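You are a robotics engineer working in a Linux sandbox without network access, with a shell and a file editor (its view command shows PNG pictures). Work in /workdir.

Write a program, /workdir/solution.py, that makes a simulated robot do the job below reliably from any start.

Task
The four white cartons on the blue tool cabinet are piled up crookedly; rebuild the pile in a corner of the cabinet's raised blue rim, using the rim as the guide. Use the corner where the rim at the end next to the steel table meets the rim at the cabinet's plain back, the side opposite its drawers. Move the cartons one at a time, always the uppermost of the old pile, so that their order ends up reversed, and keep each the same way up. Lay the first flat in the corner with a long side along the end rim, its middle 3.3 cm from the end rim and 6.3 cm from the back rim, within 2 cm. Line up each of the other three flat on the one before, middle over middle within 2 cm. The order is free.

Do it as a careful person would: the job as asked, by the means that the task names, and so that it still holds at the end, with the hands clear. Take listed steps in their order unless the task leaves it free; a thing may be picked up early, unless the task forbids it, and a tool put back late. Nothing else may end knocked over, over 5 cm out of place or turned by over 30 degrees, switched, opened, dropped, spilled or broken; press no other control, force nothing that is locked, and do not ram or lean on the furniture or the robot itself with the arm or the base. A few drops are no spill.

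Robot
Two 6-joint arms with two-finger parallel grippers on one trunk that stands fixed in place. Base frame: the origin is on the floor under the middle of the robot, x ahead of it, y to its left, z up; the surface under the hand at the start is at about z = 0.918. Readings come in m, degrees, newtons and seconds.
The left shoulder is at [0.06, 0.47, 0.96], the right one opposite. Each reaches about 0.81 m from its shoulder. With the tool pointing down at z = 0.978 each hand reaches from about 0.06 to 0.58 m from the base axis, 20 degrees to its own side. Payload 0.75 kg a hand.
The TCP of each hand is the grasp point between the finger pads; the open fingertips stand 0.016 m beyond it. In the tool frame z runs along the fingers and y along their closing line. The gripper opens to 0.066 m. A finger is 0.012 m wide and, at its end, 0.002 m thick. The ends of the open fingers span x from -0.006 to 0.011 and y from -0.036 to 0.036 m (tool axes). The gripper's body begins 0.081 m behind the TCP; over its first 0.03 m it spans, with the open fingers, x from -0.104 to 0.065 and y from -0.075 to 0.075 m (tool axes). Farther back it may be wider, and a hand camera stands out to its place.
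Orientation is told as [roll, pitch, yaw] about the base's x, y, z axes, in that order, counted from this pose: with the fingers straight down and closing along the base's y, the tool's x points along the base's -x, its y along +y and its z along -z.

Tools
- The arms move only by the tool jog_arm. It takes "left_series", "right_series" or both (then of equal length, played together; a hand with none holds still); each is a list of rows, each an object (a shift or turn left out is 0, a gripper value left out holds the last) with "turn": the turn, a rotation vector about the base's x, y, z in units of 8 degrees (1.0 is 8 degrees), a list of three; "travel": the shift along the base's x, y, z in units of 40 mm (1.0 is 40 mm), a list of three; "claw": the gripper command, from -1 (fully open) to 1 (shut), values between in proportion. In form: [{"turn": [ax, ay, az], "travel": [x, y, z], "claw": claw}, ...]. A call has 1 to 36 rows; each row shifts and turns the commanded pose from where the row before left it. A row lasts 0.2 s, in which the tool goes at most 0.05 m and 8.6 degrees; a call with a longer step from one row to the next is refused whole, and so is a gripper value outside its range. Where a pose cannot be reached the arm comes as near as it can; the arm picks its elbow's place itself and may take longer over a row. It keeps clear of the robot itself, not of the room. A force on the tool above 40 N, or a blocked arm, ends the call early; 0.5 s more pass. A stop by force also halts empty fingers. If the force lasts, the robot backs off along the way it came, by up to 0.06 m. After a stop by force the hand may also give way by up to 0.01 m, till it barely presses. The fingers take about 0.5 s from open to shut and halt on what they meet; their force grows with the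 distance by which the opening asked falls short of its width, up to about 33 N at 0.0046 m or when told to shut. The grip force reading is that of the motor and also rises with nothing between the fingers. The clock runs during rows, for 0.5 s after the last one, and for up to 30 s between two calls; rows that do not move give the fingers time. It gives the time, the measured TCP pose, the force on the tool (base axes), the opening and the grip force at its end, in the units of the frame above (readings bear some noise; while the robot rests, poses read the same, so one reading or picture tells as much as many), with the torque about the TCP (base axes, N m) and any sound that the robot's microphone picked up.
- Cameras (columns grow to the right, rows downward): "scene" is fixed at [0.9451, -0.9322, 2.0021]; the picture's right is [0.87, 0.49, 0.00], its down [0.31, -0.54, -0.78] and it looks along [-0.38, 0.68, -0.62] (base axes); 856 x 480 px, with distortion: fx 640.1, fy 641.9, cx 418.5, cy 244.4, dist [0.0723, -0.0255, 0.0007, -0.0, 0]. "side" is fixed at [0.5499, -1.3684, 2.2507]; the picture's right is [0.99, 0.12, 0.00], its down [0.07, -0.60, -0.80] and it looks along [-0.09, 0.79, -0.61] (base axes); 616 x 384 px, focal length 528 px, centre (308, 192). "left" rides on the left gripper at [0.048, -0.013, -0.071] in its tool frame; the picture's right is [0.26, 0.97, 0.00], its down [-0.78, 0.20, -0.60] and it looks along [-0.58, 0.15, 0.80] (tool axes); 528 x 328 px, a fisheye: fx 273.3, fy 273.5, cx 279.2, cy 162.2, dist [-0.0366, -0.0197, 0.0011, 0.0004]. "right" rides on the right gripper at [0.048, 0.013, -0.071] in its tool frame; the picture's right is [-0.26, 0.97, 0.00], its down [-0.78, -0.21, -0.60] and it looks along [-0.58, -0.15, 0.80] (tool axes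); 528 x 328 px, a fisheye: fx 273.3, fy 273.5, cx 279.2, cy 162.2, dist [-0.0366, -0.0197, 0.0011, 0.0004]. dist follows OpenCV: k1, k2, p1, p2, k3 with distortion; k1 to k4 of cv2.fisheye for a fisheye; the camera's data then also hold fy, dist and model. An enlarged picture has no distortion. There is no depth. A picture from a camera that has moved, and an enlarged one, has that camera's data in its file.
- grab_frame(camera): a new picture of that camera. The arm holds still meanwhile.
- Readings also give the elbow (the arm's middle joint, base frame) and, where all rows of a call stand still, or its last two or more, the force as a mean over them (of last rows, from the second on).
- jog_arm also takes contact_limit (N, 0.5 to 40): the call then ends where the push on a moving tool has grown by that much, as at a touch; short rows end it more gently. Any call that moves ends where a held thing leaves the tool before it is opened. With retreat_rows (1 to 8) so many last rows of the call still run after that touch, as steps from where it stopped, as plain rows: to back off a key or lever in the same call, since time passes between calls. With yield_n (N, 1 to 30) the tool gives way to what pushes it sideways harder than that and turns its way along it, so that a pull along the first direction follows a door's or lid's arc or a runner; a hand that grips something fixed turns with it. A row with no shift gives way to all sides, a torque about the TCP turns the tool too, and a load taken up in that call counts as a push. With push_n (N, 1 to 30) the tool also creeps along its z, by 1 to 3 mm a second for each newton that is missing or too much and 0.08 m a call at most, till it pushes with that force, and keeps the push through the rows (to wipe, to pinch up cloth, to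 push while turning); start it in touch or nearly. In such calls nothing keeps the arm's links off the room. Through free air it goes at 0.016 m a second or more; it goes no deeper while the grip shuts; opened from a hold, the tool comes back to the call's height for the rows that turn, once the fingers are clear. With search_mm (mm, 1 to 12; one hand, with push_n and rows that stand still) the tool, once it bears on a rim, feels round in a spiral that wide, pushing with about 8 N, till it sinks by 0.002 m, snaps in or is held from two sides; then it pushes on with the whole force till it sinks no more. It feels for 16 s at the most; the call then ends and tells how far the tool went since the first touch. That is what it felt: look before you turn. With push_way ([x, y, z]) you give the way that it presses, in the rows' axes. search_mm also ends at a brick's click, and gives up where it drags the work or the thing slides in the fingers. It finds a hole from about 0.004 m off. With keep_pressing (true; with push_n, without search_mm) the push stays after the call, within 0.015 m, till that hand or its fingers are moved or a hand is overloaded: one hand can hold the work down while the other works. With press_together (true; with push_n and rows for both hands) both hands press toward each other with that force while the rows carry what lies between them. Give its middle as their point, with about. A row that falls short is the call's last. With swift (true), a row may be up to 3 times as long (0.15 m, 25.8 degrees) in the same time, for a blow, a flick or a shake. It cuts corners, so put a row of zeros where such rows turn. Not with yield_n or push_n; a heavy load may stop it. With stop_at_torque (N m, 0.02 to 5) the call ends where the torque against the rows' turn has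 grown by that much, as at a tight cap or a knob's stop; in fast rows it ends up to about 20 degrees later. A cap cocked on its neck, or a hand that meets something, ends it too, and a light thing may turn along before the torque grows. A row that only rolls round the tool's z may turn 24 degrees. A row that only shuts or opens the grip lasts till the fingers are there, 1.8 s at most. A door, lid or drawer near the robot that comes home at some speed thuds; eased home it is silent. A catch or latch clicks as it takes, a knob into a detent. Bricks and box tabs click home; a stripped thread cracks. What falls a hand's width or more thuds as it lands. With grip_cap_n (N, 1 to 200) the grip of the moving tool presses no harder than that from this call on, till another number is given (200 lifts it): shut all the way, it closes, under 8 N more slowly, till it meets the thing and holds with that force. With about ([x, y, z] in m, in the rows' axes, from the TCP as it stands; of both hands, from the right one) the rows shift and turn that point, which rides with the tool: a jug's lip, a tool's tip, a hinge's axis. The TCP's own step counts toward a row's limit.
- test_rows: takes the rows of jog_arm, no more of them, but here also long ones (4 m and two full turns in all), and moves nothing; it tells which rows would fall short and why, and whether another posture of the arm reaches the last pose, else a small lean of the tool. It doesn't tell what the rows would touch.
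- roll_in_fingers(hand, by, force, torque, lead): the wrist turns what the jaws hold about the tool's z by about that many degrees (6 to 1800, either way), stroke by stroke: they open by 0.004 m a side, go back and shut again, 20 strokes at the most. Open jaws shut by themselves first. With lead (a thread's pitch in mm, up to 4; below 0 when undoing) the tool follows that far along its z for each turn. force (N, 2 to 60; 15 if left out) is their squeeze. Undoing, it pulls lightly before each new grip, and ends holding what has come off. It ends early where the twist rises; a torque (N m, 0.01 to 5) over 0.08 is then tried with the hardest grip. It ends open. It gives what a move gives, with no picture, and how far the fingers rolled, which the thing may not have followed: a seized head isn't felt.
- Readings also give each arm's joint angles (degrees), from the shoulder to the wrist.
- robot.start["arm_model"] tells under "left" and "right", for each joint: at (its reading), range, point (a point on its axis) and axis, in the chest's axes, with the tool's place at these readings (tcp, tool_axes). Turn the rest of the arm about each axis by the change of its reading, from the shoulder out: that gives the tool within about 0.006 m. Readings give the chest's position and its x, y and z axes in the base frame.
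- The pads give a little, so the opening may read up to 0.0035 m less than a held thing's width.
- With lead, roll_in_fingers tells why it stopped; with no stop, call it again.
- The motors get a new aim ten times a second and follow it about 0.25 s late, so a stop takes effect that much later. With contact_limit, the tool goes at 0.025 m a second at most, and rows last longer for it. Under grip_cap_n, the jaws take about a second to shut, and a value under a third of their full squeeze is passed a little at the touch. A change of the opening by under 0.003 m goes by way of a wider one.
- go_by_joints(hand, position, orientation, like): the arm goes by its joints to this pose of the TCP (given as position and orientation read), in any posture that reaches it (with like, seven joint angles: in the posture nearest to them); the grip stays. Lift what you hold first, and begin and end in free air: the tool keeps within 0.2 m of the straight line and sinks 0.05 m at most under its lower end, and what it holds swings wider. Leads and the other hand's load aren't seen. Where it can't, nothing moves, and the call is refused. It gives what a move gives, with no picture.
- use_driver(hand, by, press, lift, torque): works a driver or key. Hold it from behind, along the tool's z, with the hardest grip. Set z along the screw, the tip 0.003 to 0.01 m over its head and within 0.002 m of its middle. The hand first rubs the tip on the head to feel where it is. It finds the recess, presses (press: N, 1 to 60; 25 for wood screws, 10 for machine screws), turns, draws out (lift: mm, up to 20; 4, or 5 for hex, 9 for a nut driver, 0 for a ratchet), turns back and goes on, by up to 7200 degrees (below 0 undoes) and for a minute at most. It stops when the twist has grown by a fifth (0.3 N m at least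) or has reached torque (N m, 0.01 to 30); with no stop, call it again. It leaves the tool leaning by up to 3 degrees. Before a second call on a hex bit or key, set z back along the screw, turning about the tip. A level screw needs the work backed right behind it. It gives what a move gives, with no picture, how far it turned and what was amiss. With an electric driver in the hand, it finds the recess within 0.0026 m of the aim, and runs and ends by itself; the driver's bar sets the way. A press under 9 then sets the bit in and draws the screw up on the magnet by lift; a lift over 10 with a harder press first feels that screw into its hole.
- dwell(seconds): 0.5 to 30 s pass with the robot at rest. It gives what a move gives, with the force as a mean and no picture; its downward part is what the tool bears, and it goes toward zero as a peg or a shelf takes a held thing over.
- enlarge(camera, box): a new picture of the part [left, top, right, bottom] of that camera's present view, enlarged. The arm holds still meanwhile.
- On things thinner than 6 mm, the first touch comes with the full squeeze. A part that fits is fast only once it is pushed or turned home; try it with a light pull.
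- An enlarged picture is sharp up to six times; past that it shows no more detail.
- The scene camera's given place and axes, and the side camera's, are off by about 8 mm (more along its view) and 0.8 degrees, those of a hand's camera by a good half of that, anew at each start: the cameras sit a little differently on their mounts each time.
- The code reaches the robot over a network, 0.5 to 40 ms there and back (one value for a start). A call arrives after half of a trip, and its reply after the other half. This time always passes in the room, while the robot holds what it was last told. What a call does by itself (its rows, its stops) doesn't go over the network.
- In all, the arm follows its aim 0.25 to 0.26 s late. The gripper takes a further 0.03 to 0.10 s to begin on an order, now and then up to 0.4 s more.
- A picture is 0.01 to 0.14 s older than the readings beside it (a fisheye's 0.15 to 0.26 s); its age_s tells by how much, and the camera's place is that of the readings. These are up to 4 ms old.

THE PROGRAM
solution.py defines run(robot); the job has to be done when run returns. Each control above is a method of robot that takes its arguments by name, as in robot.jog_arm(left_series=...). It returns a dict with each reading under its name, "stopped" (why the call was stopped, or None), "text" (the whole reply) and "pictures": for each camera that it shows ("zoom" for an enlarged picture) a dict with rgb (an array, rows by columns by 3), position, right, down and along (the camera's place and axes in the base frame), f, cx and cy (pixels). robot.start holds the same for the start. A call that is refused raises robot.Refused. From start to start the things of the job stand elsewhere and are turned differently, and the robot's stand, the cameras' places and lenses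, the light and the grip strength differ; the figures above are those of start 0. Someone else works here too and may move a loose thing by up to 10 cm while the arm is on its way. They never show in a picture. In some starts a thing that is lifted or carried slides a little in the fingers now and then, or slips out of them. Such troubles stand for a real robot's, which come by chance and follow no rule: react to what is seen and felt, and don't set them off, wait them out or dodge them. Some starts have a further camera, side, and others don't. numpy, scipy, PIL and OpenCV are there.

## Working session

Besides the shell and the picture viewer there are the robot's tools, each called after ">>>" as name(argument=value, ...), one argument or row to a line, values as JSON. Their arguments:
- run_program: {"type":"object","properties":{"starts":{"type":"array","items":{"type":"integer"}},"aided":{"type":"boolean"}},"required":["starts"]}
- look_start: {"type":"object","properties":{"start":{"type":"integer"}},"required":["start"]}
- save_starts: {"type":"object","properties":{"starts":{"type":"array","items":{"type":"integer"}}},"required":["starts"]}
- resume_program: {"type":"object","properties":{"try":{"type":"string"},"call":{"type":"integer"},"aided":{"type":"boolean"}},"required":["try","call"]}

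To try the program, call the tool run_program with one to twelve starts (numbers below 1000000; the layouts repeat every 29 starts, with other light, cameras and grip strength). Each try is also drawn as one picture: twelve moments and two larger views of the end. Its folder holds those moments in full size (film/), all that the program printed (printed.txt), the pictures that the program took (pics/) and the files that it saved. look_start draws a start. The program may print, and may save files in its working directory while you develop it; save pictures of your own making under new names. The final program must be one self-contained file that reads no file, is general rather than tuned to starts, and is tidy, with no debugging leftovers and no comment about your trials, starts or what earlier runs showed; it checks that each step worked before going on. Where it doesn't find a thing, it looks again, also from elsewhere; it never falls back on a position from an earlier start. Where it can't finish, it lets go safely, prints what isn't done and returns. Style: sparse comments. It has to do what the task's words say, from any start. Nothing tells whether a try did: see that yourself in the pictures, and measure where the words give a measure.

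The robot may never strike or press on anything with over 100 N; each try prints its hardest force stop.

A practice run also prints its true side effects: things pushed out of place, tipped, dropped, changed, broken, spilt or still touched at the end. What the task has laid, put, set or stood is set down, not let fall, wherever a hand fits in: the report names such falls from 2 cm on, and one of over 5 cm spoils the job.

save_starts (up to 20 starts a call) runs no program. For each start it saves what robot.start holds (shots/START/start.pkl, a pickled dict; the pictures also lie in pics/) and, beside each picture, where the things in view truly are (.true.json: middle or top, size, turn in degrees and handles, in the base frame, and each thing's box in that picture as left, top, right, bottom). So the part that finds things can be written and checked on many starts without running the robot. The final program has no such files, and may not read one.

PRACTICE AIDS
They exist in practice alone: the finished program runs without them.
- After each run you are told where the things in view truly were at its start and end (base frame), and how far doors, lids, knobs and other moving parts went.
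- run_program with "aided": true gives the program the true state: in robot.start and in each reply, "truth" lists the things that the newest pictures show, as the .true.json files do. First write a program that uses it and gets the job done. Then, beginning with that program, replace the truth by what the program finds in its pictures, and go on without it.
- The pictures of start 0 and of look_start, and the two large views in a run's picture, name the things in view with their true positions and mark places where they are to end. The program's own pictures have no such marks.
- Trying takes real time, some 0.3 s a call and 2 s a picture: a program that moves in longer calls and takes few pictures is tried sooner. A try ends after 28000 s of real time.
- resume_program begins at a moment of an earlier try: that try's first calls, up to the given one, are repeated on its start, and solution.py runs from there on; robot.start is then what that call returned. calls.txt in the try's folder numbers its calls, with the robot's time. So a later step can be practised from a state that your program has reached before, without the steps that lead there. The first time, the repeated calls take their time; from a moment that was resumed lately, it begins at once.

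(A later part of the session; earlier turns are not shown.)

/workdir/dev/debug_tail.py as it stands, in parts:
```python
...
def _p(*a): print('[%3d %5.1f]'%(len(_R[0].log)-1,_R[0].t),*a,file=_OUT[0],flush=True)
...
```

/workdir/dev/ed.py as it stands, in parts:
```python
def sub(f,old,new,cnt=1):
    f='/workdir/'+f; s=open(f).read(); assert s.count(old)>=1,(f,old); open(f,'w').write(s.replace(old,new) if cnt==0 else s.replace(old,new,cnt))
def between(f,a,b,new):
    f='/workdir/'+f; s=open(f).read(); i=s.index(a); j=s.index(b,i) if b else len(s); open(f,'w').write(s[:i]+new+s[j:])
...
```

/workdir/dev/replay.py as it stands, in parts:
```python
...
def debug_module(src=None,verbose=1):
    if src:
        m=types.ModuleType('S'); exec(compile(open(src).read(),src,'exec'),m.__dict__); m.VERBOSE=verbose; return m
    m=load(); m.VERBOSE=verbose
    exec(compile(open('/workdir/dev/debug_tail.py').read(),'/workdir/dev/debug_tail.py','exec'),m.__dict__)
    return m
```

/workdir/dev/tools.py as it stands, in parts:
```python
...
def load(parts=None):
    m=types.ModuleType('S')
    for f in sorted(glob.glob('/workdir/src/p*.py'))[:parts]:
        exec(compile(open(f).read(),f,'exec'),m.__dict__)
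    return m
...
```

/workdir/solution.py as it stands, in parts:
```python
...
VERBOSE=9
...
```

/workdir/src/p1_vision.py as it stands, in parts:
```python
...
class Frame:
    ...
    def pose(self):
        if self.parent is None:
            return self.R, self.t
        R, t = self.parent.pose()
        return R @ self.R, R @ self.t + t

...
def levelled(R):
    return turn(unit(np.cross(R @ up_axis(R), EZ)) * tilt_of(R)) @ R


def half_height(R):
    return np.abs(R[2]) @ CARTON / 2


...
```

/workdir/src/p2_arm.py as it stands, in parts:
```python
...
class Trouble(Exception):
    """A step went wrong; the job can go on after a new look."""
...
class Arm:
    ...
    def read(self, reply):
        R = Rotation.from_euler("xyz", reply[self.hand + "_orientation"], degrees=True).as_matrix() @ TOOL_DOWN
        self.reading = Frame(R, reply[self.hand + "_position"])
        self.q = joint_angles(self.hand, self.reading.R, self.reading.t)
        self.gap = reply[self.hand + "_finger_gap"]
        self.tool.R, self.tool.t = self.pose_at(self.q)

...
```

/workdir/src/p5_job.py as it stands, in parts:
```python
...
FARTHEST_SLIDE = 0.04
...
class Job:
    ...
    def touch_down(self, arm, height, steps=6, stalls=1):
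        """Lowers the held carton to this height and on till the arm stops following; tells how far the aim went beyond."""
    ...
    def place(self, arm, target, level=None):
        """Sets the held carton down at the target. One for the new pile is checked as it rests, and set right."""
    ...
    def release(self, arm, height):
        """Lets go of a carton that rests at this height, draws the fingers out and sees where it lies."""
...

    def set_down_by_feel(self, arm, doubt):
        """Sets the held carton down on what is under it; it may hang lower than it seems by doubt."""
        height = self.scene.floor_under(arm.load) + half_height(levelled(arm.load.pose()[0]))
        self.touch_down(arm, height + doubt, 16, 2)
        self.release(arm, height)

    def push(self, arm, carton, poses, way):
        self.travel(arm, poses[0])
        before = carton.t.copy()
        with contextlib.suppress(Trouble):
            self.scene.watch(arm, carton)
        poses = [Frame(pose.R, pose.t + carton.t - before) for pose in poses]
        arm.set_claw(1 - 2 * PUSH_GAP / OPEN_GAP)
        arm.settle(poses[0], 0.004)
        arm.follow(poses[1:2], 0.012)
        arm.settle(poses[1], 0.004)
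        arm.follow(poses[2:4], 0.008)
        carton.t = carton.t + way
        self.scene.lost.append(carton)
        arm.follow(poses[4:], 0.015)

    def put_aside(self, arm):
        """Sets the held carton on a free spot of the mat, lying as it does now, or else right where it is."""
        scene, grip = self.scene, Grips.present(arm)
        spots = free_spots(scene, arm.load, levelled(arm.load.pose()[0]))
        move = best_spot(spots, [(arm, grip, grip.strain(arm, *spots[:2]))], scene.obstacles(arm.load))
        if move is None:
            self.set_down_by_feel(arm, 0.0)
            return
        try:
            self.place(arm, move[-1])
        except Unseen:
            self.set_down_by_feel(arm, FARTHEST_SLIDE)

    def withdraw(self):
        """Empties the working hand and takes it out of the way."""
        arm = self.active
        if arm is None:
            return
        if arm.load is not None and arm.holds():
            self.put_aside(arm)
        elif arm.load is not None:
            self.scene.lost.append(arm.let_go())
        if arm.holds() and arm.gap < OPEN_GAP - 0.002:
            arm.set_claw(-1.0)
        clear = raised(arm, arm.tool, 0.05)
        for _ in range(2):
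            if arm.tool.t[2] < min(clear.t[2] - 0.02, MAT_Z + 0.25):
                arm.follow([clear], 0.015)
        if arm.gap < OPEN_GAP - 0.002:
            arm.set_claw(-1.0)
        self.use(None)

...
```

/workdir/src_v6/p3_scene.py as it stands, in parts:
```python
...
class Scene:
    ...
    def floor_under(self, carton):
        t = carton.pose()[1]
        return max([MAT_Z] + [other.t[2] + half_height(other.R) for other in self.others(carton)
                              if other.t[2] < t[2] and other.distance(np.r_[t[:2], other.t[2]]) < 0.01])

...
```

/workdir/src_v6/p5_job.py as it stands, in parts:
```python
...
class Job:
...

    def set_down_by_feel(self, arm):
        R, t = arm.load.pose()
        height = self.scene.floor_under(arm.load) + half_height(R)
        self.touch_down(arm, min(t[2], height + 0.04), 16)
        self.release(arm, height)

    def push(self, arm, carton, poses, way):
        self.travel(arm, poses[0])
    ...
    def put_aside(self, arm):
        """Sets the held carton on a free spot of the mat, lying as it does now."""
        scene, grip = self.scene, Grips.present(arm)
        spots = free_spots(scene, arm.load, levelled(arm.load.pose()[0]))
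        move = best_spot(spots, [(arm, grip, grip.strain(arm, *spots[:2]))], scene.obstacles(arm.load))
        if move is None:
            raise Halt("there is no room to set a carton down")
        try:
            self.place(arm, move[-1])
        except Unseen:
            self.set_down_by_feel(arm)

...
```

```bash
cd /workdir && cat > dev/_e.py <<'E'
from ed import *
between(J,'    def set_down_by_feel','    def push(self','''    def set_down_by_feel(self, arm):
        """Sets the held carton down on what is under it, however far it has slid or tipped in the fingers."""
        height = self.scene.floor_under(arm.load) + half_height(levelled(arm.load.pose()[0]))
        self.touch_down(arm, height + FARTHEST_SLIDE, 18, 2)
        self.release(arm, height)

''')
between(J,'        if move is None:\n            self.set_down_by_feel','    def withdraw','''        if move is not None:
            with contextlib.suppress(Unseen):
                self.place(arm, move[-1])
        if arm.load is not None:
            self.set_down_by_feel(arm)

''')
sub(J,'self.set_down_by_feel(arm, FARTHEST_SLIDE)','self.set_down_by_feel(arm)')
E
cd dev && python3 _e.py && cd .. && sed -n 190,240p src/p5_job.py && python3 - <<'E'
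s=open('/workdir/dev/debug_tail.py').read()
s+='''
if VERBOSE==10:
    _hold=Job.holding; _HN=Counter(); _bs=best_spot; _NOSPOT=[0]
    def _holding(s,arm,target,shift):
        import sys
        who=sys._getframe(1).f_code.co_name; i=s.scene.order.index(arm.load)
        if not _HN[arm.load] and who==('place' if i%2 else 'lower'):
            _HN[arm.load]=1; _NOSPOT[0]=1; _p('FORCED slid'); raise Trouble('forced')
        return _hold(s,arm,target,shift)
    def best_spot(*a):
        if _NOSPOT[0]: _NOSPOT[0]=0; return None
        return _bs(*a)
    Job.holding=_holding
'''
open('/workdir/dev/debug_tail.py','w').write(s)
E
./build 10
```

```text
        (depth,), (away,) = grip.approach(carton.R)
        out = [Frame(arm.tool.R, arm.tool.t + carton.R @ away * max(depth + above, 0)) for above in (-0.005, ENTRY, HOVER)]
        arm.follow([*out[:2], raised(arm, out[2], 0)], 0.012)
        self.scene.watch(arm, carton, close_ups=True)

    def set_down_by_feel(self, arm):
        """Sets the held carton down on what is under it, however far it has slid or tipped in the fingers."""
        height = self.scene.floor_under(arm.load) + half_height(levelled(arm.load.pose()[0]))
        self.touch_down(arm, height + FARTHEST_SLIDE, 18, 2)
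        self.release(arm, height)

    def push(self, arm, carton, poses, way):
        self.travel(arm, poses[0])
        before = carton.t.copy()
        with contextlib.suppress(Trouble):
            self.scene.watch(arm, carton)
        poses = [Frame(pose.R, pose.t + carton.t - before) for pose in poses]
        arm.set_claw(1 - 2 * PUSH_GAP / OPEN_GAP)
        arm.settle(poses[0], 0.004)
        arm.follow(poses[1:2], 0.012)
        arm.settle(poses[1], 0.004)
        arm.follow(poses[2:4], 0.008)
        carton.t = carton.t + way
        self.scene.lost.append(carton)
        arm.follow(poses[4:], 0.015)

    def put_aside(self, arm):
        """Sets the held carton on a free spot of the mat, lying as it does now, or else right where it is."""
        scene, grip = self.scene, Grips.present(arm)
        spots = free_spots(scene, arm.load, levelled(arm.load.pose()[0]))
        move = best_spot(spots, [(arm, grip, grip.strain(arm, *spots[:2]))], scene.obstacles(arm.load))
        if move is not None:
            with contextlib.suppress(Unseen):
                self.place(arm, move[-1])
        if arm.load is not None:
            self.set_down_by_feel(arm)

    def withdraw(self):
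        """Empties the working hand and takes it out of the way."""
        arm = self.active
        if arm is None:
            return
        if arm.load is not None and arm.holds():
            self.put_aside(arm)
        elif arm.load is not None:
            self.scene.lost.append(arm.let_go())
        if arm.holds() and arm.gap < OPEN_GAP - 0.002:
            arm.set_claw(-1.0)
        clear = raised(arm, arm.tool, 0.05)
        for _ in range(2):
            if arm.tool.t[2] < min(clear.t[2] - 0.02, MAT_Z + 0.25):
1917 solution.py
```

>>> run_program(
  starts=[229,312,206,2],
)

```text
start 229: the program ran to its end; ended at 421 s after 323 calls; force stops 0; side effects: none; picture: runs/026_start229/film.png
truly, at the start (base frame, m): white carton middle [0.613, -0.01, 1.03], turned -95.0 degrees; tool cabinet top top [0.5, 0.13, 0.89], turned 90.0 degrees; white carton middle [0.603, -0.005, 0.99], turned -74.0 degrees; white carton middle [0.614, -0.01, 0.95], turned -108.0 degrees; white carton middle [0.608, -0.01, 0.91], turned -90.0 degrees; spray cleaner middle [0.34, -0.52, 1.053], turned 90.0 degrees; spray cleaner trigger middle [0.34, -0.557, 1.143], turned to -0.0 degrees (shut 0.0, open 20.0); drain jug middle [0.49, -0.51, 0.99], turned 90.0 degrees
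truly, at the end (base frame, m): white carton middle [0.341, -0.172, 0.91], turned -90.0 degrees; tool cabinet top top [0.5, 0.13, 0.89], turned 90.0 degrees; white carton middle [0.342, -0.17, 0.95], turned -90.0 degrees; white carton middle [0.341, -0.171, 0.99], turned 91.0 degrees; white carton middle [0.342, -0.168, 1.03], turned -89.0 degrees; spray cleaner trigger middle [0.34, -0.557, 1.143], turned to -0.0 degrees (shut 0.0, open 20.0); spray cleaner middle [0.34, -0.52, 1.053], turned 90.0 degrees; drain jug middle [0.49, -0.51, 0.99], turned 90.0 degrees
truly, parts that move: spray cleaner trigger turns from 0 (shut) to 20 (open) degrees: -0 at the start, -0 to -0 on the way, -0 at the end; top tool cabinet drawer slides from 0 (shut) to 375 (open) mm: 0 at the start, 0 to 0 on the way, 0 at the end; second tool cabinet drawer slides from 0 (shut) to 375 (open) mm: 0 at the start, 0 to 0 on the way, 0 at the end; third tool cabinet drawer slides from 0 (shut) to 375 (open) mm: 0 at the start, 0 to 0 on the way, 0 at the end; fourth tool cabinet drawer slides from 0 (shut) to 375 (open) mm: 0 at the start, 0 to 0 on the way, 0 at the end
Looking again, since forced.
Looking again, since forced.
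Looking again, since forced.
Looking again, since forced.
Done: the four cartons are piled in the corner.

start 312: the program ran to its end; ended at 435 s after 344 calls; force stops 0; side effects: none; picture: runs/026_start312/film.png
truly, at the start (base frame, m): white carton middle [0.495, 0.097, 1.03], turned -95.0 degrees; tool cabinet top top [0.5, 0.28, 0.89], turned 90.0 degrees; white carton middle [0.485, 0.102, 0.99], turned -74.0 degrees; white carton middle [0.496, 0.097, 0.95], turned -108.0 degrees; white carton middle [0.49, 0.097, 0.91], turned -90.0 degrees; spray cleaner trigger middle [0.34, -0.407, 1.143], turned to -0.0 degrees (shut 0.0, open 20.0); spray cleaner middle [0.34, -0.37, 1.053], turned 90.0 degrees; ink pad middle [0.335, -0.6, 0.926], turned 90.0 degrees; drain jug middle [0.49, -0.36, 0.99], turned 90.0 degrees; sponge middle [0.495, -0.525, 0.934]; rubber stamp middle [0.34, -0.73, 0.957], turned 90.0 degrees; batch record pad middle [0.485, -0.68, 0.921], turned 90.0 degrees; stop gate middle [0.572, -0.756, 0.981], turned to 0.0 degrees (shut 0.0, open 90.0)
truly, at the end (base frame, m): white carton middle [0.34, -0.021, 0.91], turned -89.0 degrees; tool cabinet top top [0.5, 0.28, 0.89], turned 90.0 degrees; white carton middle [0.343, -0.019, 0.95], turned -89.0 degrees; white carton middle [0.342, -0.018, 0.99], turned -89.0 degrees; white carton middle [0.343, -0.017, 1.03], turned -91.0 degrees; spray cleaner trigger middle [0.34, -0.407, 1.143], turned to -0.0 degrees (shut 0.0, open 20.0); spray cleaner middle [0.34, -0.37, 1.053], turned 90.0 degrees; ink pad middle [0.335, -0.6, 0.926], turned 90.0 degrees; drain jug middle [0.49, -0.36, 0.99], turned 90.0 degrees
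truly, parts that move: spray cleaner trigger turns from 0 (shut) to 20 (open) degrees: -0 at the start, -0 to -0 on the way, -0 at the end; stop gate turns from 0 (shut) to 90 (open) degrees: 0 at the start, 0 to 0 on the way, 0 at the end; top tool cabinet drawer slides from 0 (shut) to 375 (open) mm: 0 at the start, 0 to 0 on the way, 0 at the end; second tool cabinet drawer slides from 0 (shut) to 375 (open) mm: 0 at the start, 0 to 0 on the way, 0 at the end; third tool cabinet drawer slides from 0 (shut) to 375 (open) mm: 0 at the start, 0 to 0 on the way, 0 at the end; fourth tool cabinet drawer slides from 0 (shut) to 375 (open) mm: 0 at the start, 0 to 0 on the way, 0 at the end
Looking again, since forced.
Looking again, since forced.
Looking again, since forced.
Looking again, since forced.
Done: the four cartons are piled in the corner.

start 206: the program ran to its end; ended at 433 s after 342 calls; force stops 0; side effects: none; picture: runs/026_start206/film.png
truly, at the start (base frame, m): white carton middle [0.495, -0.117, 1.03], turned -95.0 degrees; tool cabinet top top [0.5, 0.18, 0.89], turned 90.0 degrees; white carton middle [0.485, -0.112, 0.99], turned -74.0 degrees; white carton middle [0.496, -0.117, 0.95], turned -108.0 degrees; white carton middle [0.49, -0.117, 0.91], turned -90.0 degrees; spray cleaner trigger middle [0.34, -0.507, 1.143], turned to -0.0 degrees (shut 0.0, open 20.0); spray cleaner middle [0.34, -0.47, 1.053], turned 90.0 degrees; drain jug middle [0.49, -0.46, 0.99], turned 90.0 degrees
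truly, at the end (base frame, m): white carton middle [0.34, -0.121, 0.91], turned -91.0 degrees; tool cabinet top top [0.5, 0.18, 0.89], turned 90.0 degrees; white carton middle [0.344, -0.12, 0.95], turned -89.0 degrees; white carton middle [0.342, -0.117, 0.99], turned -89.0 degrees; white carton middle [0.339, -0.118, 1.03], turned -89.0 degrees; spray cleaner trigger middle [0.34, -0.507, 1.143], turned to -0.0 degrees (shut 0.0, open 20.0); spray cleaner middle [0.34, -0.47, 1.053], turned 90.0 degrees; drain jug middle [0.49, -0.46, 0.99], turned 90.0 degrees
truly, parts that move: spray cleaner trigger turns from 0 (shut) to 20 (open) degrees: -0 at the start, -0 to -0 on the way, -0 at the end; top tool cabinet drawer slides from 0 (shut) to 375 (open) mm: 0 at the start, 0 to 0 on the way, 0 at the end; main switch turns from 0 (shut) to 90 (open) degrees: 90 at the start, 90 to 90 on the way, 90 at the end; second tool cabinet drawer slides from 0 (shut) to 375 (open) mm: 0 at the start, 0 to 0 on the way, 0 at the end; third tool cabinet drawer slides from 0 (shut) to 375 (open) mm: 0 at the start, 0 to 0 on the way, 0 at the end
Looking again, since forced.
Looking again, since forced.
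Looking again, since forced.
Looking again, since forced.
Done: the four cartons are piled in the corner.

start 2: the program ran to its end; ended at 896 s after 560 calls; force stops 0; side effects: none; picture: runs/026_start2/film.png
truly, at the start (base frame, m): white carton middle [0.498, 0.09, 1.03], turned -95.0 degrees; tool cabinet top top [0.6, 0.23, 0.89], turned 90.0 degrees; white carton middle [0.488, 0.095, 0.99], turned -74.0 degrees; white carton middle [0.499, 0.09, 0.95], turned -108.0 degrees; white carton middle [0.493, 0.09, 0.91], turned -90.0 degrees; spray cleaner trigger middle [0.44, -0.457, 1.143], turned to -0.0 degrees (shut 0.0, open 20.0); spray cleaner middle [0.44, -0.42, 1.053], turned 90.0 degrees; ink pad middle [0.435, -0.65, 0.926], turned 90.0 degrees; drain jug middle [0.59, -0.41, 0.99], turned 90.0 degrees; sponge middle [0.595, -0.575, 0.934]; rubber stamp middle [0.44, -0.78, 0.957], turned 90.0 degrees
truly, at the end (base frame, m): white carton middle [0.441, -0.072, 0.91], turned -90.0 degrees; tool cabinet top top [0.6, 0.23, 0.89], turned 90.0 degrees; white carton middle [0.442, -0.066, 0.95], turned -91.0 degrees; white carton middle [0.44, -0.068, 0.99], turned -89.0 degrees; white carton middle [0.441, -0.065, 1.03], turned -90.0 degrees; spray cleaner trigger middle [0.44, -0.457, 1.143], turned to -0.0 degrees (shut 0.0, open 20.0); spray cleaner middle [0.44, -0.42, 1.053], turned 90.0 degrees
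truly, parts that move: spray cleaner trigger turns from 0 (shut) to 20 (open) degrees: -0 at the start, -0 to -0 on the way, -0 at the end; top tool cabinet drawer slides from 0 (shut) to 375 (open) mm: 0 at the start, 0 to 0 on the way, 0 at the end; second tool cabinet drawer slides from 0 (shut) to 375 (open) mm: 0 at the start, 0 to 0 on the way, 0 at the end; third tool cabinet drawer slides from 0 (shut) to 375 (open) mm: 0 at the start, 0 to 0 on the way, 0 at the end; fourth tool cabinet drawer slides from 0 (shut) to 375 (open) mm: 0 at the start, 0 to 0 on the way, 0 at the end
Looking again, since forced.
Looking again, since the right arm was stopped in row 8 (right hand): the held thing left the tool; the commanded pose is now the measured one.
Looking again, since forced.
Looking again, since the left arm was stopped in row 13 (left hand): the held thing left the tool; the commanded pose is now the measured one.
Looking again, since forced.
Looking again, since forced.
Done: the four cartons are piled in the corner.
```

```bash
cd /workdir && ./build 2 && cat > dev/chk.py <<'E'
"""Summary of the tries of one batch from the files in their folders."""
import sys,glob,os
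d=sorted(glob.glob('/workdir/runs/%s_*'%sys.argv[1]))[0]
print(os.listdir(d))
E
python3 dev/chk.py 026
```

```text
1917 solution.py
['dbg.txt', 'film', 'calls.txt', 'solution.py', 'rec.pkl', 'printed.txt', 'pics', 'film.png']
```

>>> run_program(
  starts=[320,321,323,326,331,333,335,336,338,340,343,345],
)

```text
start 320: the program ran to its end; ended at 262 s after 217 calls; force stops 0; side effects: none; picture: runs/027_start320/film.png
truly, at the start (base frame, m): white carton middle [0.545, 0.161, 1.03], turned -95.0 degrees; tool cabinet top top [0.55, 0.23, 0.89], turned 90.0 degrees; white carton middle [0.535, 0.166, 0.99], turned -74.0 degrees; white carton middle [0.546, 0.161, 0.95], turned -108.0 degrees; white carton middle [0.54, 0.161, 0.91], turned -90.0 degrees; spray cleaner trigger middle [0.39, -0.457, 1.143], turned to -0.0 degrees (shut 0.0, open 20.0); spray cleaner middle [0.39, -0.42, 1.053], turned 90.0 degrees; drain jug middle [0.54, -0.41, 0.99], turned 90.0 degrees; ink pad middle [0.385, -0.65, 0.926], turned 90.0 degrees; sponge middle [0.545, -0.575, 0.934]; rubber stamp middle [0.39, -0.78, 0.957], turned 90.0 degrees; batch record pad middle [0.535, -0.73, 0.921], turned 90.0 degrees
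truly, at the end (base frame, m): white carton middle [0.392, -0.071, 0.91], turned -90.0 degrees; tool cabinet top top [0.55, 0.23, 0.89], turned 90.0 degrees; white carton middle [0.391, -0.07, 0.95], turned -90.0 degrees; white carton middle [0.393, -0.069, 0.99], turned -90.0 degrees; white carton middle [0.392, -0.07, 1.03], turned -89.0 degrees; spray cleaner trigger middle [0.39, -0.457, 1.143], turned to -0.0 degrees (shut 0.0, open 20.0); spray cleaner middle [0.39, -0.42, 1.053], turned 90.0 degrees
truly, parts that move: spray cleaner trigger turns from 0 (shut) to 20 (open) degrees: -0 at the start, -0 to -0 on the way, -0 at the end; top tool cabinet drawer slides from 0 (shut) to 375 (open) mm: 0 at the start, 0 to 0 on the way, 0 at the end; second tool cabinet drawer slides from 0 (shut) to 375 (open) mm: 0 at the start, 0 to 0 on the way, 0 at the end; third tool cabinet drawer slides from 0 (shut) to 375 (open) mm: 0 at the start, 0 to 0 on the way, 0 at the end; fourth tool cabinet drawer slides from 0 (shut) to 375 (open) mm: 0 at the start, 0 to 0 on the way, 0 at the end
Done: the four cartons are piled in the corner.

start 321: the program ran to its end; ended at 262 s after 212 calls; force stops 0; side effects: none; picture: runs/027_start321/film.png
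truly, at the start (base frame, m): white carton middle [0.498, 0.09, 1.03], turned -95.0 degrees; tool cabinet top top [0.6, 0.23, 0.89], turned 90.0 degrees; white carton middle [0.488, 0.095, 0.99], turned -74.0 degrees; white carton middle [0.499, 0.09, 0.95], turned -108.0 degrees; white carton middle [0.493, 0.09, 0.91], turned -90.0 degrees; spray cleaner trigger middle [0.44, -0.457, 1.143], turned to -0.0 degrees (shut 0.0, open 20.0); spray cleaner middle [0.44, -0.42, 1.053], turned 90.0 degrees; ink pad middle [0.435, -0.65, 0.926], turned 90.0 degrees; drain jug middle [0.59, -0.41, 0.99], turned 90.0 degrees; sponge middle [0.595, -0.575, 0.934]; rubber stamp middle [0.44, -0.78, 0.957], turned 90.0 degrees
truly, at the end (base frame, m): white carton middle [0.441, -0.072, 0.91], turned -90.0 degrees; tool cabinet top top [0.6, 0.23, 0.89], turned 90.0 degrees; white carton middle [0.441, -0.071, 0.95], turned -90.0 degrees; white carton middle [0.441, -0.069, 0.99], turned -90.0 degrees; white carton middle [0.441, -0.069, 1.03], turned -90.0 degrees; spray cleaner trigger middle [0.44, -0.457, 1.143], turned to -0.0 degrees (shut 0.0, open 20.0); spray cleaner middle [0.44, -0.42, 1.053], turned 90.0 degrees
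truly, parts that move: spray cleaner trigger turns from 0 (shut) to 20 (open) degrees: -0 at the start, -0 to -0 on the way, -0 at the end; top tool cabinet drawer slides from 0 (shut) to 375 (open) mm: 0 at the start, 0 to 0 on the way, 0 at the end; second tool cabinet drawer slides from 0 (shut) to 375 (open) mm: 0 at the start, 0 to 0 on the way, 0 at the end
Done: the four cartons are piled in the corner.

start 323: the program ran to its end; ended at 431 s after 333 calls; force stops 0; side effects: none; picture: runs/027_start323/film.png
truly, at the start (base frame, m): white carton middle [0.595, 0.182, 1.03], turned -95.0 degrees; tool cabinet top top [0.6, 0.13, 0.89], turned 90.0 degrees; white carton middle [0.585, 0.187, 0.99], turned -74.0 degrees; white carton middle [0.596, 0.182, 0.95], turned -108.0 degrees; white carton middle [0.59, 0.182, 0.91], turned -90.0 degrees; spray cleaner trigger middle [0.44, -0.557, 1.143], turned to -0.0 degrees (shut 0.0, open 20.0); spray cleaner middle [0.44, -0.52, 1.053], turned 90.0 degrees; drain jug middle [0.59, -0.51, 0.99], turned 90.0 degrees; ink pad middle [0.435, -0.75, 0.926], turned 90.0 degrees; sponge middle [0.595, -0.675, 0.934]
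truly, at the end (base frame, m): white carton middle [0.44, -0.171, 0.91], turned 91.0 degrees; tool cabinet top top [0.6, 0.13, 0.89], turned 90.0 degrees; white carton middle [0.439, -0.171, 0.95], turned 91.0 degrees; white carton middle [0.441, -0.17, 0.99], turned 91.0 degrees; white carton middle [0.441, -0.168, 1.03], turned 90.0 degrees; spray cleaner trigger middle [0.44, -0.557, 1.143], turned to -0.0 degrees (shut 0.0, open 20.0); spray cleaner middle [0.44, -0.52, 1.053], turned 90.0 degrees
truly, parts that move: spray cleaner trigger turns from 0 (shut) to 20 (open) degrees: -0 at the start, -0 to -0 on the way, -0 at the end; top tool cabinet drawer slides from 0 (shut) to 375 (open) mm: 0 at the start, 0 to 0 on the way, 0 at the end; second tool cabinet drawer slides from 0 (shut) to 375 (open) mm: 0 at the start, 0 to 0 on the way, 0 at the end; third tool cabinet drawer slides from 0 (shut) to 375 (open) mm: 0 at the start, 0 to 0 on the way, 0 at the end
Done: the four cartons are piled in the corner.

start 326: the program ran to its end; ended at 593 s after 375 calls; force stops 0; side effects: none; picture: runs/027_start326/film.png
truly, at the start (base frame, m): white carton middle [0.599, 0.19, 1.03], turned -95.0 degrees; tool cabinet top top [0.5, 0.33, 0.89], turned 90.0 degrees; white carton middle [0.589, 0.195, 0.99], turned -74.0 degrees; white carton middle [0.6, 0.19, 0.95], turned -108.0 degrees; white carton middle [0.594, 0.19, 0.91], turned -90.0 degrees; spray cleaner trigger middle [0.34, -0.357, 1.143], turned to -0.0 degrees (shut 0.0, open 20.0); spray cleaner middle [0.34, -0.32, 1.053], turned 90.0 degrees; ink pad middle [0.335, -0.55, 0.926], turned 90.0 degrees; sponge middle [0.495, -0.475, 0.934]; drain jug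 middle [0.49, -0.31, 0.99], turned 90.0 degrees; rubber stamp middle [0.34, -0.68, 0.957], turned 90.0 degrees; batch record pad middle [0.485, -0.63, 0.921], turned 90.0 degrees; stop gate middle [0.572, -0.706, 0.981], turned to 0.0 degrees (shut 0.0, open 90.0)
truly, at the end (base frame, m): white carton middle [0.339, 0.03, 0.91], turned -90.0 degrees; tool cabinet top top [0.5, 0.33, 0.89], turned 90.0 degrees; white carton middle [0.335, 0.022, 0.95], turned -96.0 degrees; white carton middle [0.44, 0.215, 0.91], turned -91.0 degrees; white carton middle [0.594, 0.19, 0.91], turned -90.0 degrees; spray cleaner trigger middle [0.34, -0.357, 1.143], turned to -0.0 degrees (shut 0.0, open 20.0); spray cleaner middle [0.34, -0.32, 1.053], turned 90.0 degrees; ink pad middle [0.335, -0.55, 0.926], turned 90.0 degrees; drain jug middle [0.49, -0.31, 0.99], turned 90.0 degrees; rubber stamp middle [0.34, -0.68, 0.957], turned 90.0 degrees; sponge middle [0.495, -0.475, 0.934]
truly, parts that move: spray cleaner trigger turns from 0 (shut) to 20 (open) degrees: -0 at the start, -0 to -0 on the way, -0 at the end; stop gate turns from 0 (shut) to 90 (open) degrees: 0 at the start, 0 to 0 on the way, 0 at the end; top tool cabinet drawer slides from 0 (shut) to 375 (open) mm: 0 at the start, 0 to 0 on the way, 0 at the end; second tool cabinet drawer slides from 0 (shut) to 375 (open) mm: 0 at the start, 0 to 0 on the way, 0 at the end; third tool cabinet drawer slides from 0 (shut) to 375 (open) mm: 0 at the start, 0 to 0 on the way, 0 at the end; fourth tool cabinet drawer slides from 0 (shut) to 375 (open) mm: 0 at the start, 0 to 0 on the way, 0 at the end
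Looking again, since the left arm was stopped in row 11 (left hand): the held thing left the tool; the commanded pose is now the measured one.
Looking again, since the left arm does not get where it is sent.
Looking again, since the left arm does not get where it is sent.
Looking again, since the left arm does not get where it is sent.
Looking again, since the left arm does not get where it is sent.
Looking again, since the left arm does not get where it is sent.
Looking again, since the left arm does not get where it is sent.
Looking again, since the left arm does not get where it is sent.
Looking again, since the left arm does not get where it is sent.
Looking again, since the left arm does not get where it is sent.
Looking again, since the left arm does not get where it is sent.
Looking again, since the left arm does not get where it is sent.
Looking again, since the left arm does not get where it is sent.
Looking again, since the left arm does not get where it is sent.
Not done: too much went wrong. Only 2 of the four cartons are piled in the corner.

start 331: the program ran to its end; ended at 205 s after 175 calls; force stops 0; side effects: none; picture: runs/027_start331/film.png
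truly, at the start (base frame, m): white carton middle [0.606, 0.19, 1.03], turned -95.0 degrees; tool cabinet top top [0.5, 0.33, 0.89], turned 90.0 degrees; white carton middle [0.596, 0.195, 0.99], turned -74.0 degrees; white carton middle [0.607, 0.19, 0.95], turned -108.0 degrees; white carton middle [0.601, 0.19, 0.91], turned -90.0 degrees; spray cleaner trigger middle [0.34, -0.357, 1.143], turned to -0.0 degrees (shut 0.0, open 20.0); spray cleaner middle [0.34, -0.32, 1.053], turned 90.0 degrees; ink pad middle [0.335, -0.55, 0.926], turned 90.0 degrees; drain jug middle [0.49, -0.31, 0.99], turned 90.0 degrees; sponge middle [0.495, -0.475, 0.934]; rubber stamp middle [0.34, -0.68, 0.957], turned 90.0 degrees; batch record pad middle [0.485, -0.63, 0.921], turned 90.0 degrees; stop gate middle [0.572, -0.706, 0.981], turned to 0.0 degrees (shut 0.0, open 90.0); inspection lamp switch middle [0.45, -0.812, 0.951], turned to 0.0 degrees (shut 0.0, open 90.0)
truly, at the end (base frame, m): white carton middle [0.341, 0.032, 0.91], turned -90.0 degrees; tool cabinet top top [0.5, 0.33, 0.89], turned 90.0 degrees; white carton middle [0.343, 0.035, 0.95], turned -91.0 degrees; white carton middle [0.343, 0.032, 0.99], turned -91.0 degrees; white carton middle [0.344, 0.034, 1.03], turned -90.0 degrees; spray cleaner trigger middle [0.34, -0.357, 1.143], turned to -0.0 degrees (shut 0.0, open 20.0); spray cleaner middle [0.34, -0.32, 1.053], turned 90.0 degrees; ink pad middle [0.335, -0.55, 0.926], turned 90.0 degrees; drain jug middle [0.49, -0.31, 0.99], turned 90.0 degrees; rubber stamp middle [0.34, -0.68, 0.957], turned 90.0 degrees; sponge middle [0.495, -0.475, 0.934]
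truly, parts that move: spray cleaner trigger turns from 0 (shut) to 20 (open) degrees: -0 at the start, -0 to -0 on the way, -0 at the end; stop gate turns from 0 (shut) to 90 (open) degrees: 0 at the start, 0 to 0 on the way, 0 at the end; inspection lamp switch turns from 0 (shut) to 90 (open) degrees: 0 at the start, 0 to 0 on the way, 0 at the end; top tool cabinet drawer slides from 0 (shut) to 375 (open) mm: 0 at the start, 0 to 0 on the way, 0 at the end; second tool cabinet drawer slides from 0 (shut) to 375 (open) mm: 0 at the start, 0 to 0 on the way, 0 at the end; third tool cabinet drawer slides from 0 (shut) to 375 (open) mm: 0 at the start, 0 to 0 on the way, 0 at the end; fourth tool cabinet drawer slides from 0 (shut) to 375 (open) mm: 0 at the start, 0 to 0 on the way, 0 at the end
Done: the four cartons are piled in the corner.

start 333: the program ran to its end; ended at 210 s after 175 calls; force stops 0; side effects: none; picture: runs/027_start333/film.png
truly, at the start (base frame, m): white carton middle [0.495, 0.325, 1.03], turned -95.0 degrees; tool cabinet top top [0.5, 0.28, 0.89], turned 90.0 degrees; white carton middle [0.485, 0.33, 0.99], turned -74.0 degrees; white carton middle [0.496, 0.325, 0.95], turned -108.0 degrees; white carton middle [0.49, 0.325, 0.91], turned -90.0 degrees; spray cleaner trigger middle [0.34, -0.407, 1.143], turned to -0.0 degrees (shut 0.0, open 20.0); spray cleaner middle [0.34, -0.37, 1.053], turned 90.0 degrees; drain jug middle [0.49, -0.36, 0.99], turned 90.0 degrees; ink pad middle [0.335, -0.6, 0.926], turned 90.0 degrees; sponge middle [0.495, -0.525, 0.934]; rubber stamp middle [0.34, -0.73, 0.957], turned 90.0 degrees; batch record pad middle [0.485, -0.68, 0.921], turned 90.0 degrees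; stop gate middle [0.572, -0.756, 0.981], turned to 0.0 degrees (shut 0.0, open 90.0)
truly, at the end (base frame, m): white carton middle [0.34, -0.021, 0.91], turned -90.0 degrees; tool cabinet top top [0.5, 0.28, 0.89], turned 90.0 degrees; white carton middle [0.342, -0.017, 0.95], turned -90.0 degrees; white carton middle [0.343, -0.017, 0.99], turned -90.0 degrees; white carton middle [0.342, -0.018, 1.03], turned -90.0 degrees; spray cleaner trigger middle [0.34, -0.407, 1.143], turned to -0.0 degrees (shut 0.0, open 20.0); spray cleaner middle [0.34, -0.37, 1.053], turned 90.0 degrees; ink pad middle [0.335, -0.6, 0.926], turned 90.0 degrees; drain jug middle [0.49, -0.36, 0.99], turned 90.0 degrees
truly, parts that move: spray cleaner trigger turns from 0 (shut) to 20 (open) degrees: -0 at the start, -0 to -0 on the way, -0 at the end; stop gate turns from 0 (shut) to 90 (open) degrees: 0 at the start, 0 to 0 on the way, 0 at the end; top tool cabinet drawer slides from 0 (shut) to 375 (open) mm: 0 at the start, 0 to 0 on the way, 0 at the end; second tool cabinet drawer slides from 0 (shut) to 375 (open) mm: 0 at the start, 0 to 0 on the way, 0 at the end; third tool cabinet drawer slides from 0 (shut) to 375 (open) mm: 0 at the start, 0 to 0 on the way, 0 at the end; fourth tool cabinet drawer slides from 0 (shut) to 375 (open) mm: 0 at the start, 0 to 0 on the way, 0 at the end
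Done: the four cartons are piled in the corner.

start 335: the program ran to its end; ended at 490 s after 330 calls; force stops 1, the hardest at 40 N; side effects: none; picture: runs/027_start335/film.png
truly, at the start (base frame, m): white carton middle [0.545, 0.046, 1.03], turned -95.0 degrees; tool cabinet top top [0.55, 0.23, 0.89], turned 90.0 degrees; white carton middle [0.535, 0.051, 0.99], turned -74.0 degrees; white carton middle [0.546, 0.046, 0.95], turned -108.0 degrees; white carton middle [0.54, 0.046, 0.91], turned -90.0 degrees; spray cleaner trigger middle [0.39, -0.457, 1.143], turned to -0.0 degrees (shut 0.0, open 20.0); spray cleaner middle [0.39, -0.42, 1.053], turned 90.0 degrees; drain jug middle [0.54, -0.41, 0.99], turned 90.0 degrees
truly, at the end (base frame, m): white carton middle [0.392, -0.07, 0.91], turned -89.0 degrees; tool cabinet top top [0.55, 0.23, 0.89], turned 90.0 degrees; white carton middle [0.391, -0.067, 0.95], turned -90.0 degrees; white carton middle [0.394, -0.071, 0.99], turned -91.0 degrees; white carton middle [0.391, -0.071, 1.03], turned -90.0 degrees; spray cleaner trigger middle [0.39, -0.457, 1.143], turned to -0.0 degrees (shut 0.0, open 20.0); spray cleaner middle [0.39, -0.42, 1.053], turned 90.0 degrees
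truly, parts that move: spray cleaner trigger turns from 0 (shut) to 20 (open) degrees: -0 at the start, -0 to -0 on the way, -0 at the end; top tool cabinet drawer slides from 0 (shut) to 375 (open) mm: 0 at the start, 0 to 0 on the way, 0 at the end; second tool cabinet drawer slides from 0 (shut) to 375 (open) mm: 0 at the start, 0 to 0 on the way, 0 at the end; third tool cabinet drawer slides from 0 (shut) to 375 (open) mm: 0 at the start, 0 to 0 on the way, 0 at the end; fourth tool cabinet drawer slides from 0 (shut) to 375 (open) mm: 0 at the start, 0 to 0 on the way, 0 at the end
Looking again, since the carton hung by its edge.
Looking again, since the left arm was stopped in row 8 (left hand): the held thing left the tool; the commanded pose is now the measured one.
Looking again, since a carton has moved.
Looking again, since the left arm was stopped in row 9 (left hand): the held thing left the tool; the commanded pose is now the measured one.
Looking again, since the left arm was stopped in row 6 (left hand): the force on the tool passed its limit at 40 N (the readings are from after the stop); the commanded pose is now the measured one.
Done: the four cartons are piled in the corner.

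start 336: the program ran to its end; ended at 207 s after 174 calls; force stops 0; side effects: none; picture: runs/027_start336/film.png
truly, at the start (base frame, m): white carton middle [0.495, 0.087, 1.03], turned -95.0 degrees; tool cabinet top top [0.5, 0.33, 0.89], turned 90.0 degrees; white carton middle [0.485, 0.092, 0.99], turned -74.0 degrees; white carton middle [0.496, 0.087, 0.95], turned -108.0 degrees; white carton middle [0.49, 0.087, 0.91], turned -90.0 degrees; spray cleaner trigger middle [0.34, -0.357, 1.143], turned to -0.0 degrees (shut 0.0, open 20.0); spray cleaner middle [0.34, -0.32, 1.053], turned 90.0 degrees; ink pad middle [0.335, -0.55, 0.926], turned 90.0 degrees; sponge middle [0.495, -0.475, 0.934]; drain jug middle [0.49, -0.31, 0.99], turned 90.0 degrees; rubber stamp middle [0.34, -0.68, 0.957], turned 90.0 degrees; batch record pad middle [0.485, -0.63, 0.921], turned 90.0 degrees; stop gate middle [0.572, -0.706, 0.981], turned to 0.0 degrees (shut 0.0, open 90.0)
truly, at the end (base frame, m): white carton middle [0.341, 0.03, 0.91], turned -89.0 degrees; tool cabinet top top [0.5, 0.33, 0.89], turned 90.0 degrees; white carton middle [0.342, 0.034, 0.95], turned -91.0 degrees; white carton middle [0.341, 0.031, 0.99], turned -89.0 degrees; white carton middle [0.341, 0.034, 1.03], turned -90.0 degrees; spray cleaner trigger middle [0.34, -0.357, 1.143], turned to -0.0 degrees (shut 0.0, open 20.0); spray cleaner middle [0.34, -0.32, 1.053], turned 90.0 degrees; ink pad middle [0.335, -0.55, 0.926], turned 90.0 degrees; drain jug middle [0.49, -0.31, 0.99], turned 90.0 degrees; rubber stamp middle [0.34, -0.68, 0.957], turned 90.0 degrees; sponge middle [0.495, -0.475, 0.934]
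truly, parts that move: spray cleaner trigger turns from 0 (shut) to 20 (open) degrees: -0 at the start, -0 to -0 on the way, -0 at the end; stop gate turns from 0 (shut) to 90 (open) degrees: 0 at the start, 0 to 0 on the way, 0 at the end; top tool cabinet drawer slides from 0 (shut) to 375 (open) mm: 0 at the start, 0 to 0 on the way, 0 at the end; second tool cabinet drawer slides from 0 (shut) to 375 (open) mm: 0 at the start, 0 to 0 on the way, 0 at the end; third tool cabinet drawer slides from 0 (shut) to 375 (open) mm: 0 at the start, 0 to 0 on the way, 0 at the end
Done: the four cartons are piled in the corner.

start 338: the program ran to its end; ended at 212 s after 174 calls; force stops 0; side effects: none; picture: runs/027_start338/film.png
truly, at the start (base frame, m): white carton middle [0.411, 0.04, 1.03], turned -95.0 degrees; tool cabinet top top [0.5, 0.18, 0.89], turned 90.0 degrees; white carton middle [0.401, 0.045, 0.99], turned -74.0 degrees; white carton middle [0.412, 0.04, 0.95], turned -108.0 degrees; white carton middle [0.406, 0.04, 0.91], turned -90.0 degrees; spray cleaner trigger middle [0.34, -0.507, 1.143], turned to -0.0 degrees (shut 0.0, open 20.0); spray cleaner middle [0.34, -0.47, 1.053], turned 90.0 degrees; drain jug middle [0.49, -0.46, 0.99], turned 90.0 degrees; ink pad middle [0.335, -0.7, 0.926], turned 90.0 degrees; sponge middle [0.495, -0.625, 0.934]; rubber stamp middle [0.34, -0.83, 0.957], turned 90.0 degrees; batch record pad middle [0.485, -0.78, 0.921], turned 90.0 degrees
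truly, at the end (base frame, m): white carton middle [0.34, -0.118, 0.91], turned -90.0 degrees; tool cabinet top top [0.5, 0.18, 0.89], turned 90.0 degrees; white carton middle [0.342, -0.116, 0.95], turned -89.0 degrees; white carton middle [0.343, -0.117, 0.99], turned -88.0 degrees; white carton middle [0.341, -0.116, 1.03], turned -89.0 degrees; spray cleaner trigger middle [0.34, -0.507, 1.143], turned to -0.0 degrees (shut 0.0, open 20.0); spray cleaner middle [0.34, -0.47, 1.053], turned 90.0 degrees; drain jug middle [0.49, -0.46, 0.99], turned 90.0 degrees
truly, parts that move: spray cleaner trigger turns from 0 (shut) to 20 (open) degrees: -0 at the start, -0 to -0 on the way, -0 at the end; top tool cabinet drawer slides from 0 (shut) to 375 (open) mm: 0 at the start, 0 to 0 on the way, 0 at the end; second tool cabinet drawer slides from 0 (shut) to 375 (open) mm: 0 at the start, 0 to 0 on the way, 0 at the end; third tool cabinet drawer slides from 0 (shut) to 375 (open) mm: 0 at the start, 0 to 0 on the way, 0 at the end; fourth tool cabinet drawer slides from 0 (shut) to 375 (open) mm: 0 at the start, 0 to 0 on the way, 0 at the end
Done: the four cartons are piled in the corner.

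start 340: the program ran to its end; ended at 209 s after 174 calls; force stops 0; side effects: none; picture: runs/027_start340/film.png
truly, at the start (base frame, m): white carton middle [0.543, 0.14, 1.03], turned -95.0 degrees; tool cabinet top top [0.5, 0.28, 0.89], turned 90.0 degrees; white carton middle [0.533, 0.145, 0.99], turned -74.0 degrees; white carton middle [0.544, 0.14, 0.95], turned -108.0 degrees; white carton middle [0.538, 0.14, 0.91], turned -90.0 degrees; spray cleaner trigger middle [0.34, -0.407, 1.143], turned to -0.0 degrees (shut 0.0, open 20.0); spray cleaner middle [0.34, -0.37, 1.053], turned 90.0 degrees; ink pad middle [0.335, -0.6, 0.926], turned 90.0 degrees; drain jug middle [0.49, -0.36, 0.99], turned 90.0 degrees; sponge middle [0.495, -0.525, 0.934]; rubber stamp middle [0.34, -0.73, 0.957], turned 90.0 degrees; batch record pad middle [0.485, -0.68, 0.921], turned 90.0 degrees; stop gate middle [0.572, -0.756, 0.981], turned to 0.0 degrees (shut 0.0, open 90.0)
truly, at the end (base frame, m): white carton middle [0.342, -0.021, 0.91], turned -90.0 degrees; tool cabinet top top [0.5, 0.28, 0.89], turned 90.0 degrees; white carton middle [0.342, -0.019, 0.95], turned -90.0 degrees; white carton middle [0.343, -0.019, 0.99], turned -89.0 degrees; white carton middle [0.344, -0.021, 1.03], turned -90.0 degrees; spray cleaner trigger middle [0.34, -0.407, 1.143], turned to -0.0 degrees (shut 0.0, open 20.0); spray cleaner middle [0.34, -0.37, 1.053], turned 90.0 degrees; ink pad middle [0.335, -0.6, 0.926], turned 90.0 degrees; drain jug middle [0.49, -0.36, 0.99], turned 90.0 degrees
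truly, parts that move: spray cleaner trigger turns from 0 (shut) to 20 (open) degrees: -0 at the start, -0 to -0 on the way, -0 at the end; stop gate turns from 0 (shut) to 90 (open) degrees: 0 at the start, 0 to 0 on the way, 0 at the end; top tool cabinet drawer slides from 0 (shut) to 375 (open) mm: 0 at the start, 0 to 0 on the way, 0 at the end; second tool cabinet drawer slides from 0 (shut) to 375 (open) mm: 0 at the start, 0 to 0 on the way, 0 at the end; third tool cabinet drawer slides from 0 (shut) to 375 (open) mm: 0 at the start, 0 to 0 on the way, 0 at the end; fourth tool cabinet drawer slides from 0 (shut) to 375 (open) mm: 0 at the start, 0 to 0 on the way, 0 at the end
Done: the four cartons are piled in the corner.

start 343: the program ran to its end; ended at 257 s after 212 calls; force stops 0; side effects: none; picture: runs/027_start343/film.png
truly, at the start (base frame, m): white carton middle [0.495, 0.176, 1.03], turned -95.0 degrees; tool cabinet top top [0.5, 0.23, 0.89], turned 90.0 degrees; white carton middle [0.485, 0.181, 0.99], turned -74.0 degrees; white carton middle [0.496, 0.176, 0.95], turned -108.0 degrees; white carton middle [0.49, 0.176, 0.91], turned -90.0 degrees; spray cleaner trigger middle [0.34, -0.457, 1.143], turned to -0.0 degrees (shut 0.0, open 20.0); spray cleaner middle [0.34, -0.42, 1.053], turned 90.0 degrees; drain jug middle [0.49, -0.41, 0.99], turned 90.0 degrees; ink pad middle [0.335, -0.65, 0.926], turned 90.0 degrees; sponge middle [0.495, -0.575, 0.934]; rubber stamp middle [0.34, -0.78, 0.957], turned 90.0 degrees; batch record pad middle [0.485, -0.73, 0.921], turned 90.0 degrees
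truly, at the end (base frame, m): white carton middle [0.342, -0.072, 0.91], turned -90.0 degrees; tool cabinet top top [0.5, 0.23, 0.89], turned 90.0 degrees; white carton middle [0.339, -0.07, 0.95], turned -91.0 degrees; white carton middle [0.343, -0.068, 0.99], turned -90.0 degrees; white carton middle [0.342, -0.069, 1.03], turned -90.0 degrees; spray cleaner trigger middle [0.34, -0.457, 1.143], turned to -0.0 degrees (shut 0.0, open 20.0); spray cleaner middle [0.34, -0.42, 1.053], turned 90.0 degrees; drain jug middle [0.49, -0.41, 0.99], turned 90.0 degrees; ink pad middle [0.335, -0.65, 0.926], turned 90.0 degrees
truly, parts that move: spray cleaner trigger turns from 0 (shut) to 20 (open) degrees: -0 at the start, -0 to -0 on the way, -0 at the end; top tool cabinet drawer slides from 0 (shut) to 375 (open) mm: 0 at the start, 0 to 0 on the way, 0 at the end; second tool cabinet drawer slides from 0 (shut) to 375 (open) mm: 0 at the start, 0 to 0 on the way, 0 at the end; third tool cabinet drawer slides from 0 (shut) to 375 (open) mm: 0 at the start, 0 to 0 on the way, 0 at the end; fourth tool cabinet drawer slides from 0 (shut) to 375 (open) mm: 0 at the start, 0 to 0 on the way, 0 at the end
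Done: the four cartons are piled in the corner.

start 345: the program ran to its end; ended at 319 s after 250 calls; force stops 0; side effects: none; picture: runs/027_start345/film.png
truly, at the start (base frame, m): white carton middle [0.613, -0.01, 1.03], turned -95.0 degrees; tool cabinet top top [0.5, 0.13, 0.89], turned 90.0 degrees; white carton middle [0.603, -0.005, 0.99], turned -74.0 degrees; white carton middle [0.614, -0.01, 0.95], turned -108.0 degrees; white carton middle [0.608, -0.01, 0.91], turned -90.0 degrees; spray cleaner middle [0.34, -0.52, 1.053], turned 90.0 degrees
truly, at the end (base frame, m): white carton middle [0.341, -0.17, 0.91], turned -89.0 degrees; tool cabinet top top [0.5, 0.13, 0.89], turned 90.0 degrees; white carton middle [0.343, -0.168, 0.95], turned -89.0 degrees; white carton middle [0.342, -0.17, 0.99], turned 91.0 degrees; white carton middle [0.343, -0.169, 1.03], turned -89.0 degrees; spray cleaner trigger middle [0.34, -0.557, 1.143], turned to -0.0 degrees (shut 0.0, open 20.0); spray cleaner middle [0.34, -0.52, 1.053], turned 90.0 degrees; drain jug middle [0.49, -0.51, 0.99], turned 90.0 degrees
truly, parts that move: spray cleaner trigger turns from 0 (shut) to 20 (open) degrees: -0 at the start, -0 to -0 on the way, -0 at the end; top tool cabinet drawer slides from 0 (shut) to 375 (open) mm: 0 at the start, 0 to 0 on the way, 0 at the end; second tool cabinet drawer slides from 0 (shut) to 375 (open) mm: 0 at the start, 0 to 0 on the way, 0 at the end; third tool cabinet drawer slides from 0 (shut) to 375 (open) mm: 0 at the start, 0 to 0 on the way, 0 at the end; fourth tool cabinet drawer slides from 0 (shut) to 375 (open) mm: 0 at the start, 0 to 0 on the way, 0 at the end
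Done: the four cartons are piled in the corner.
```

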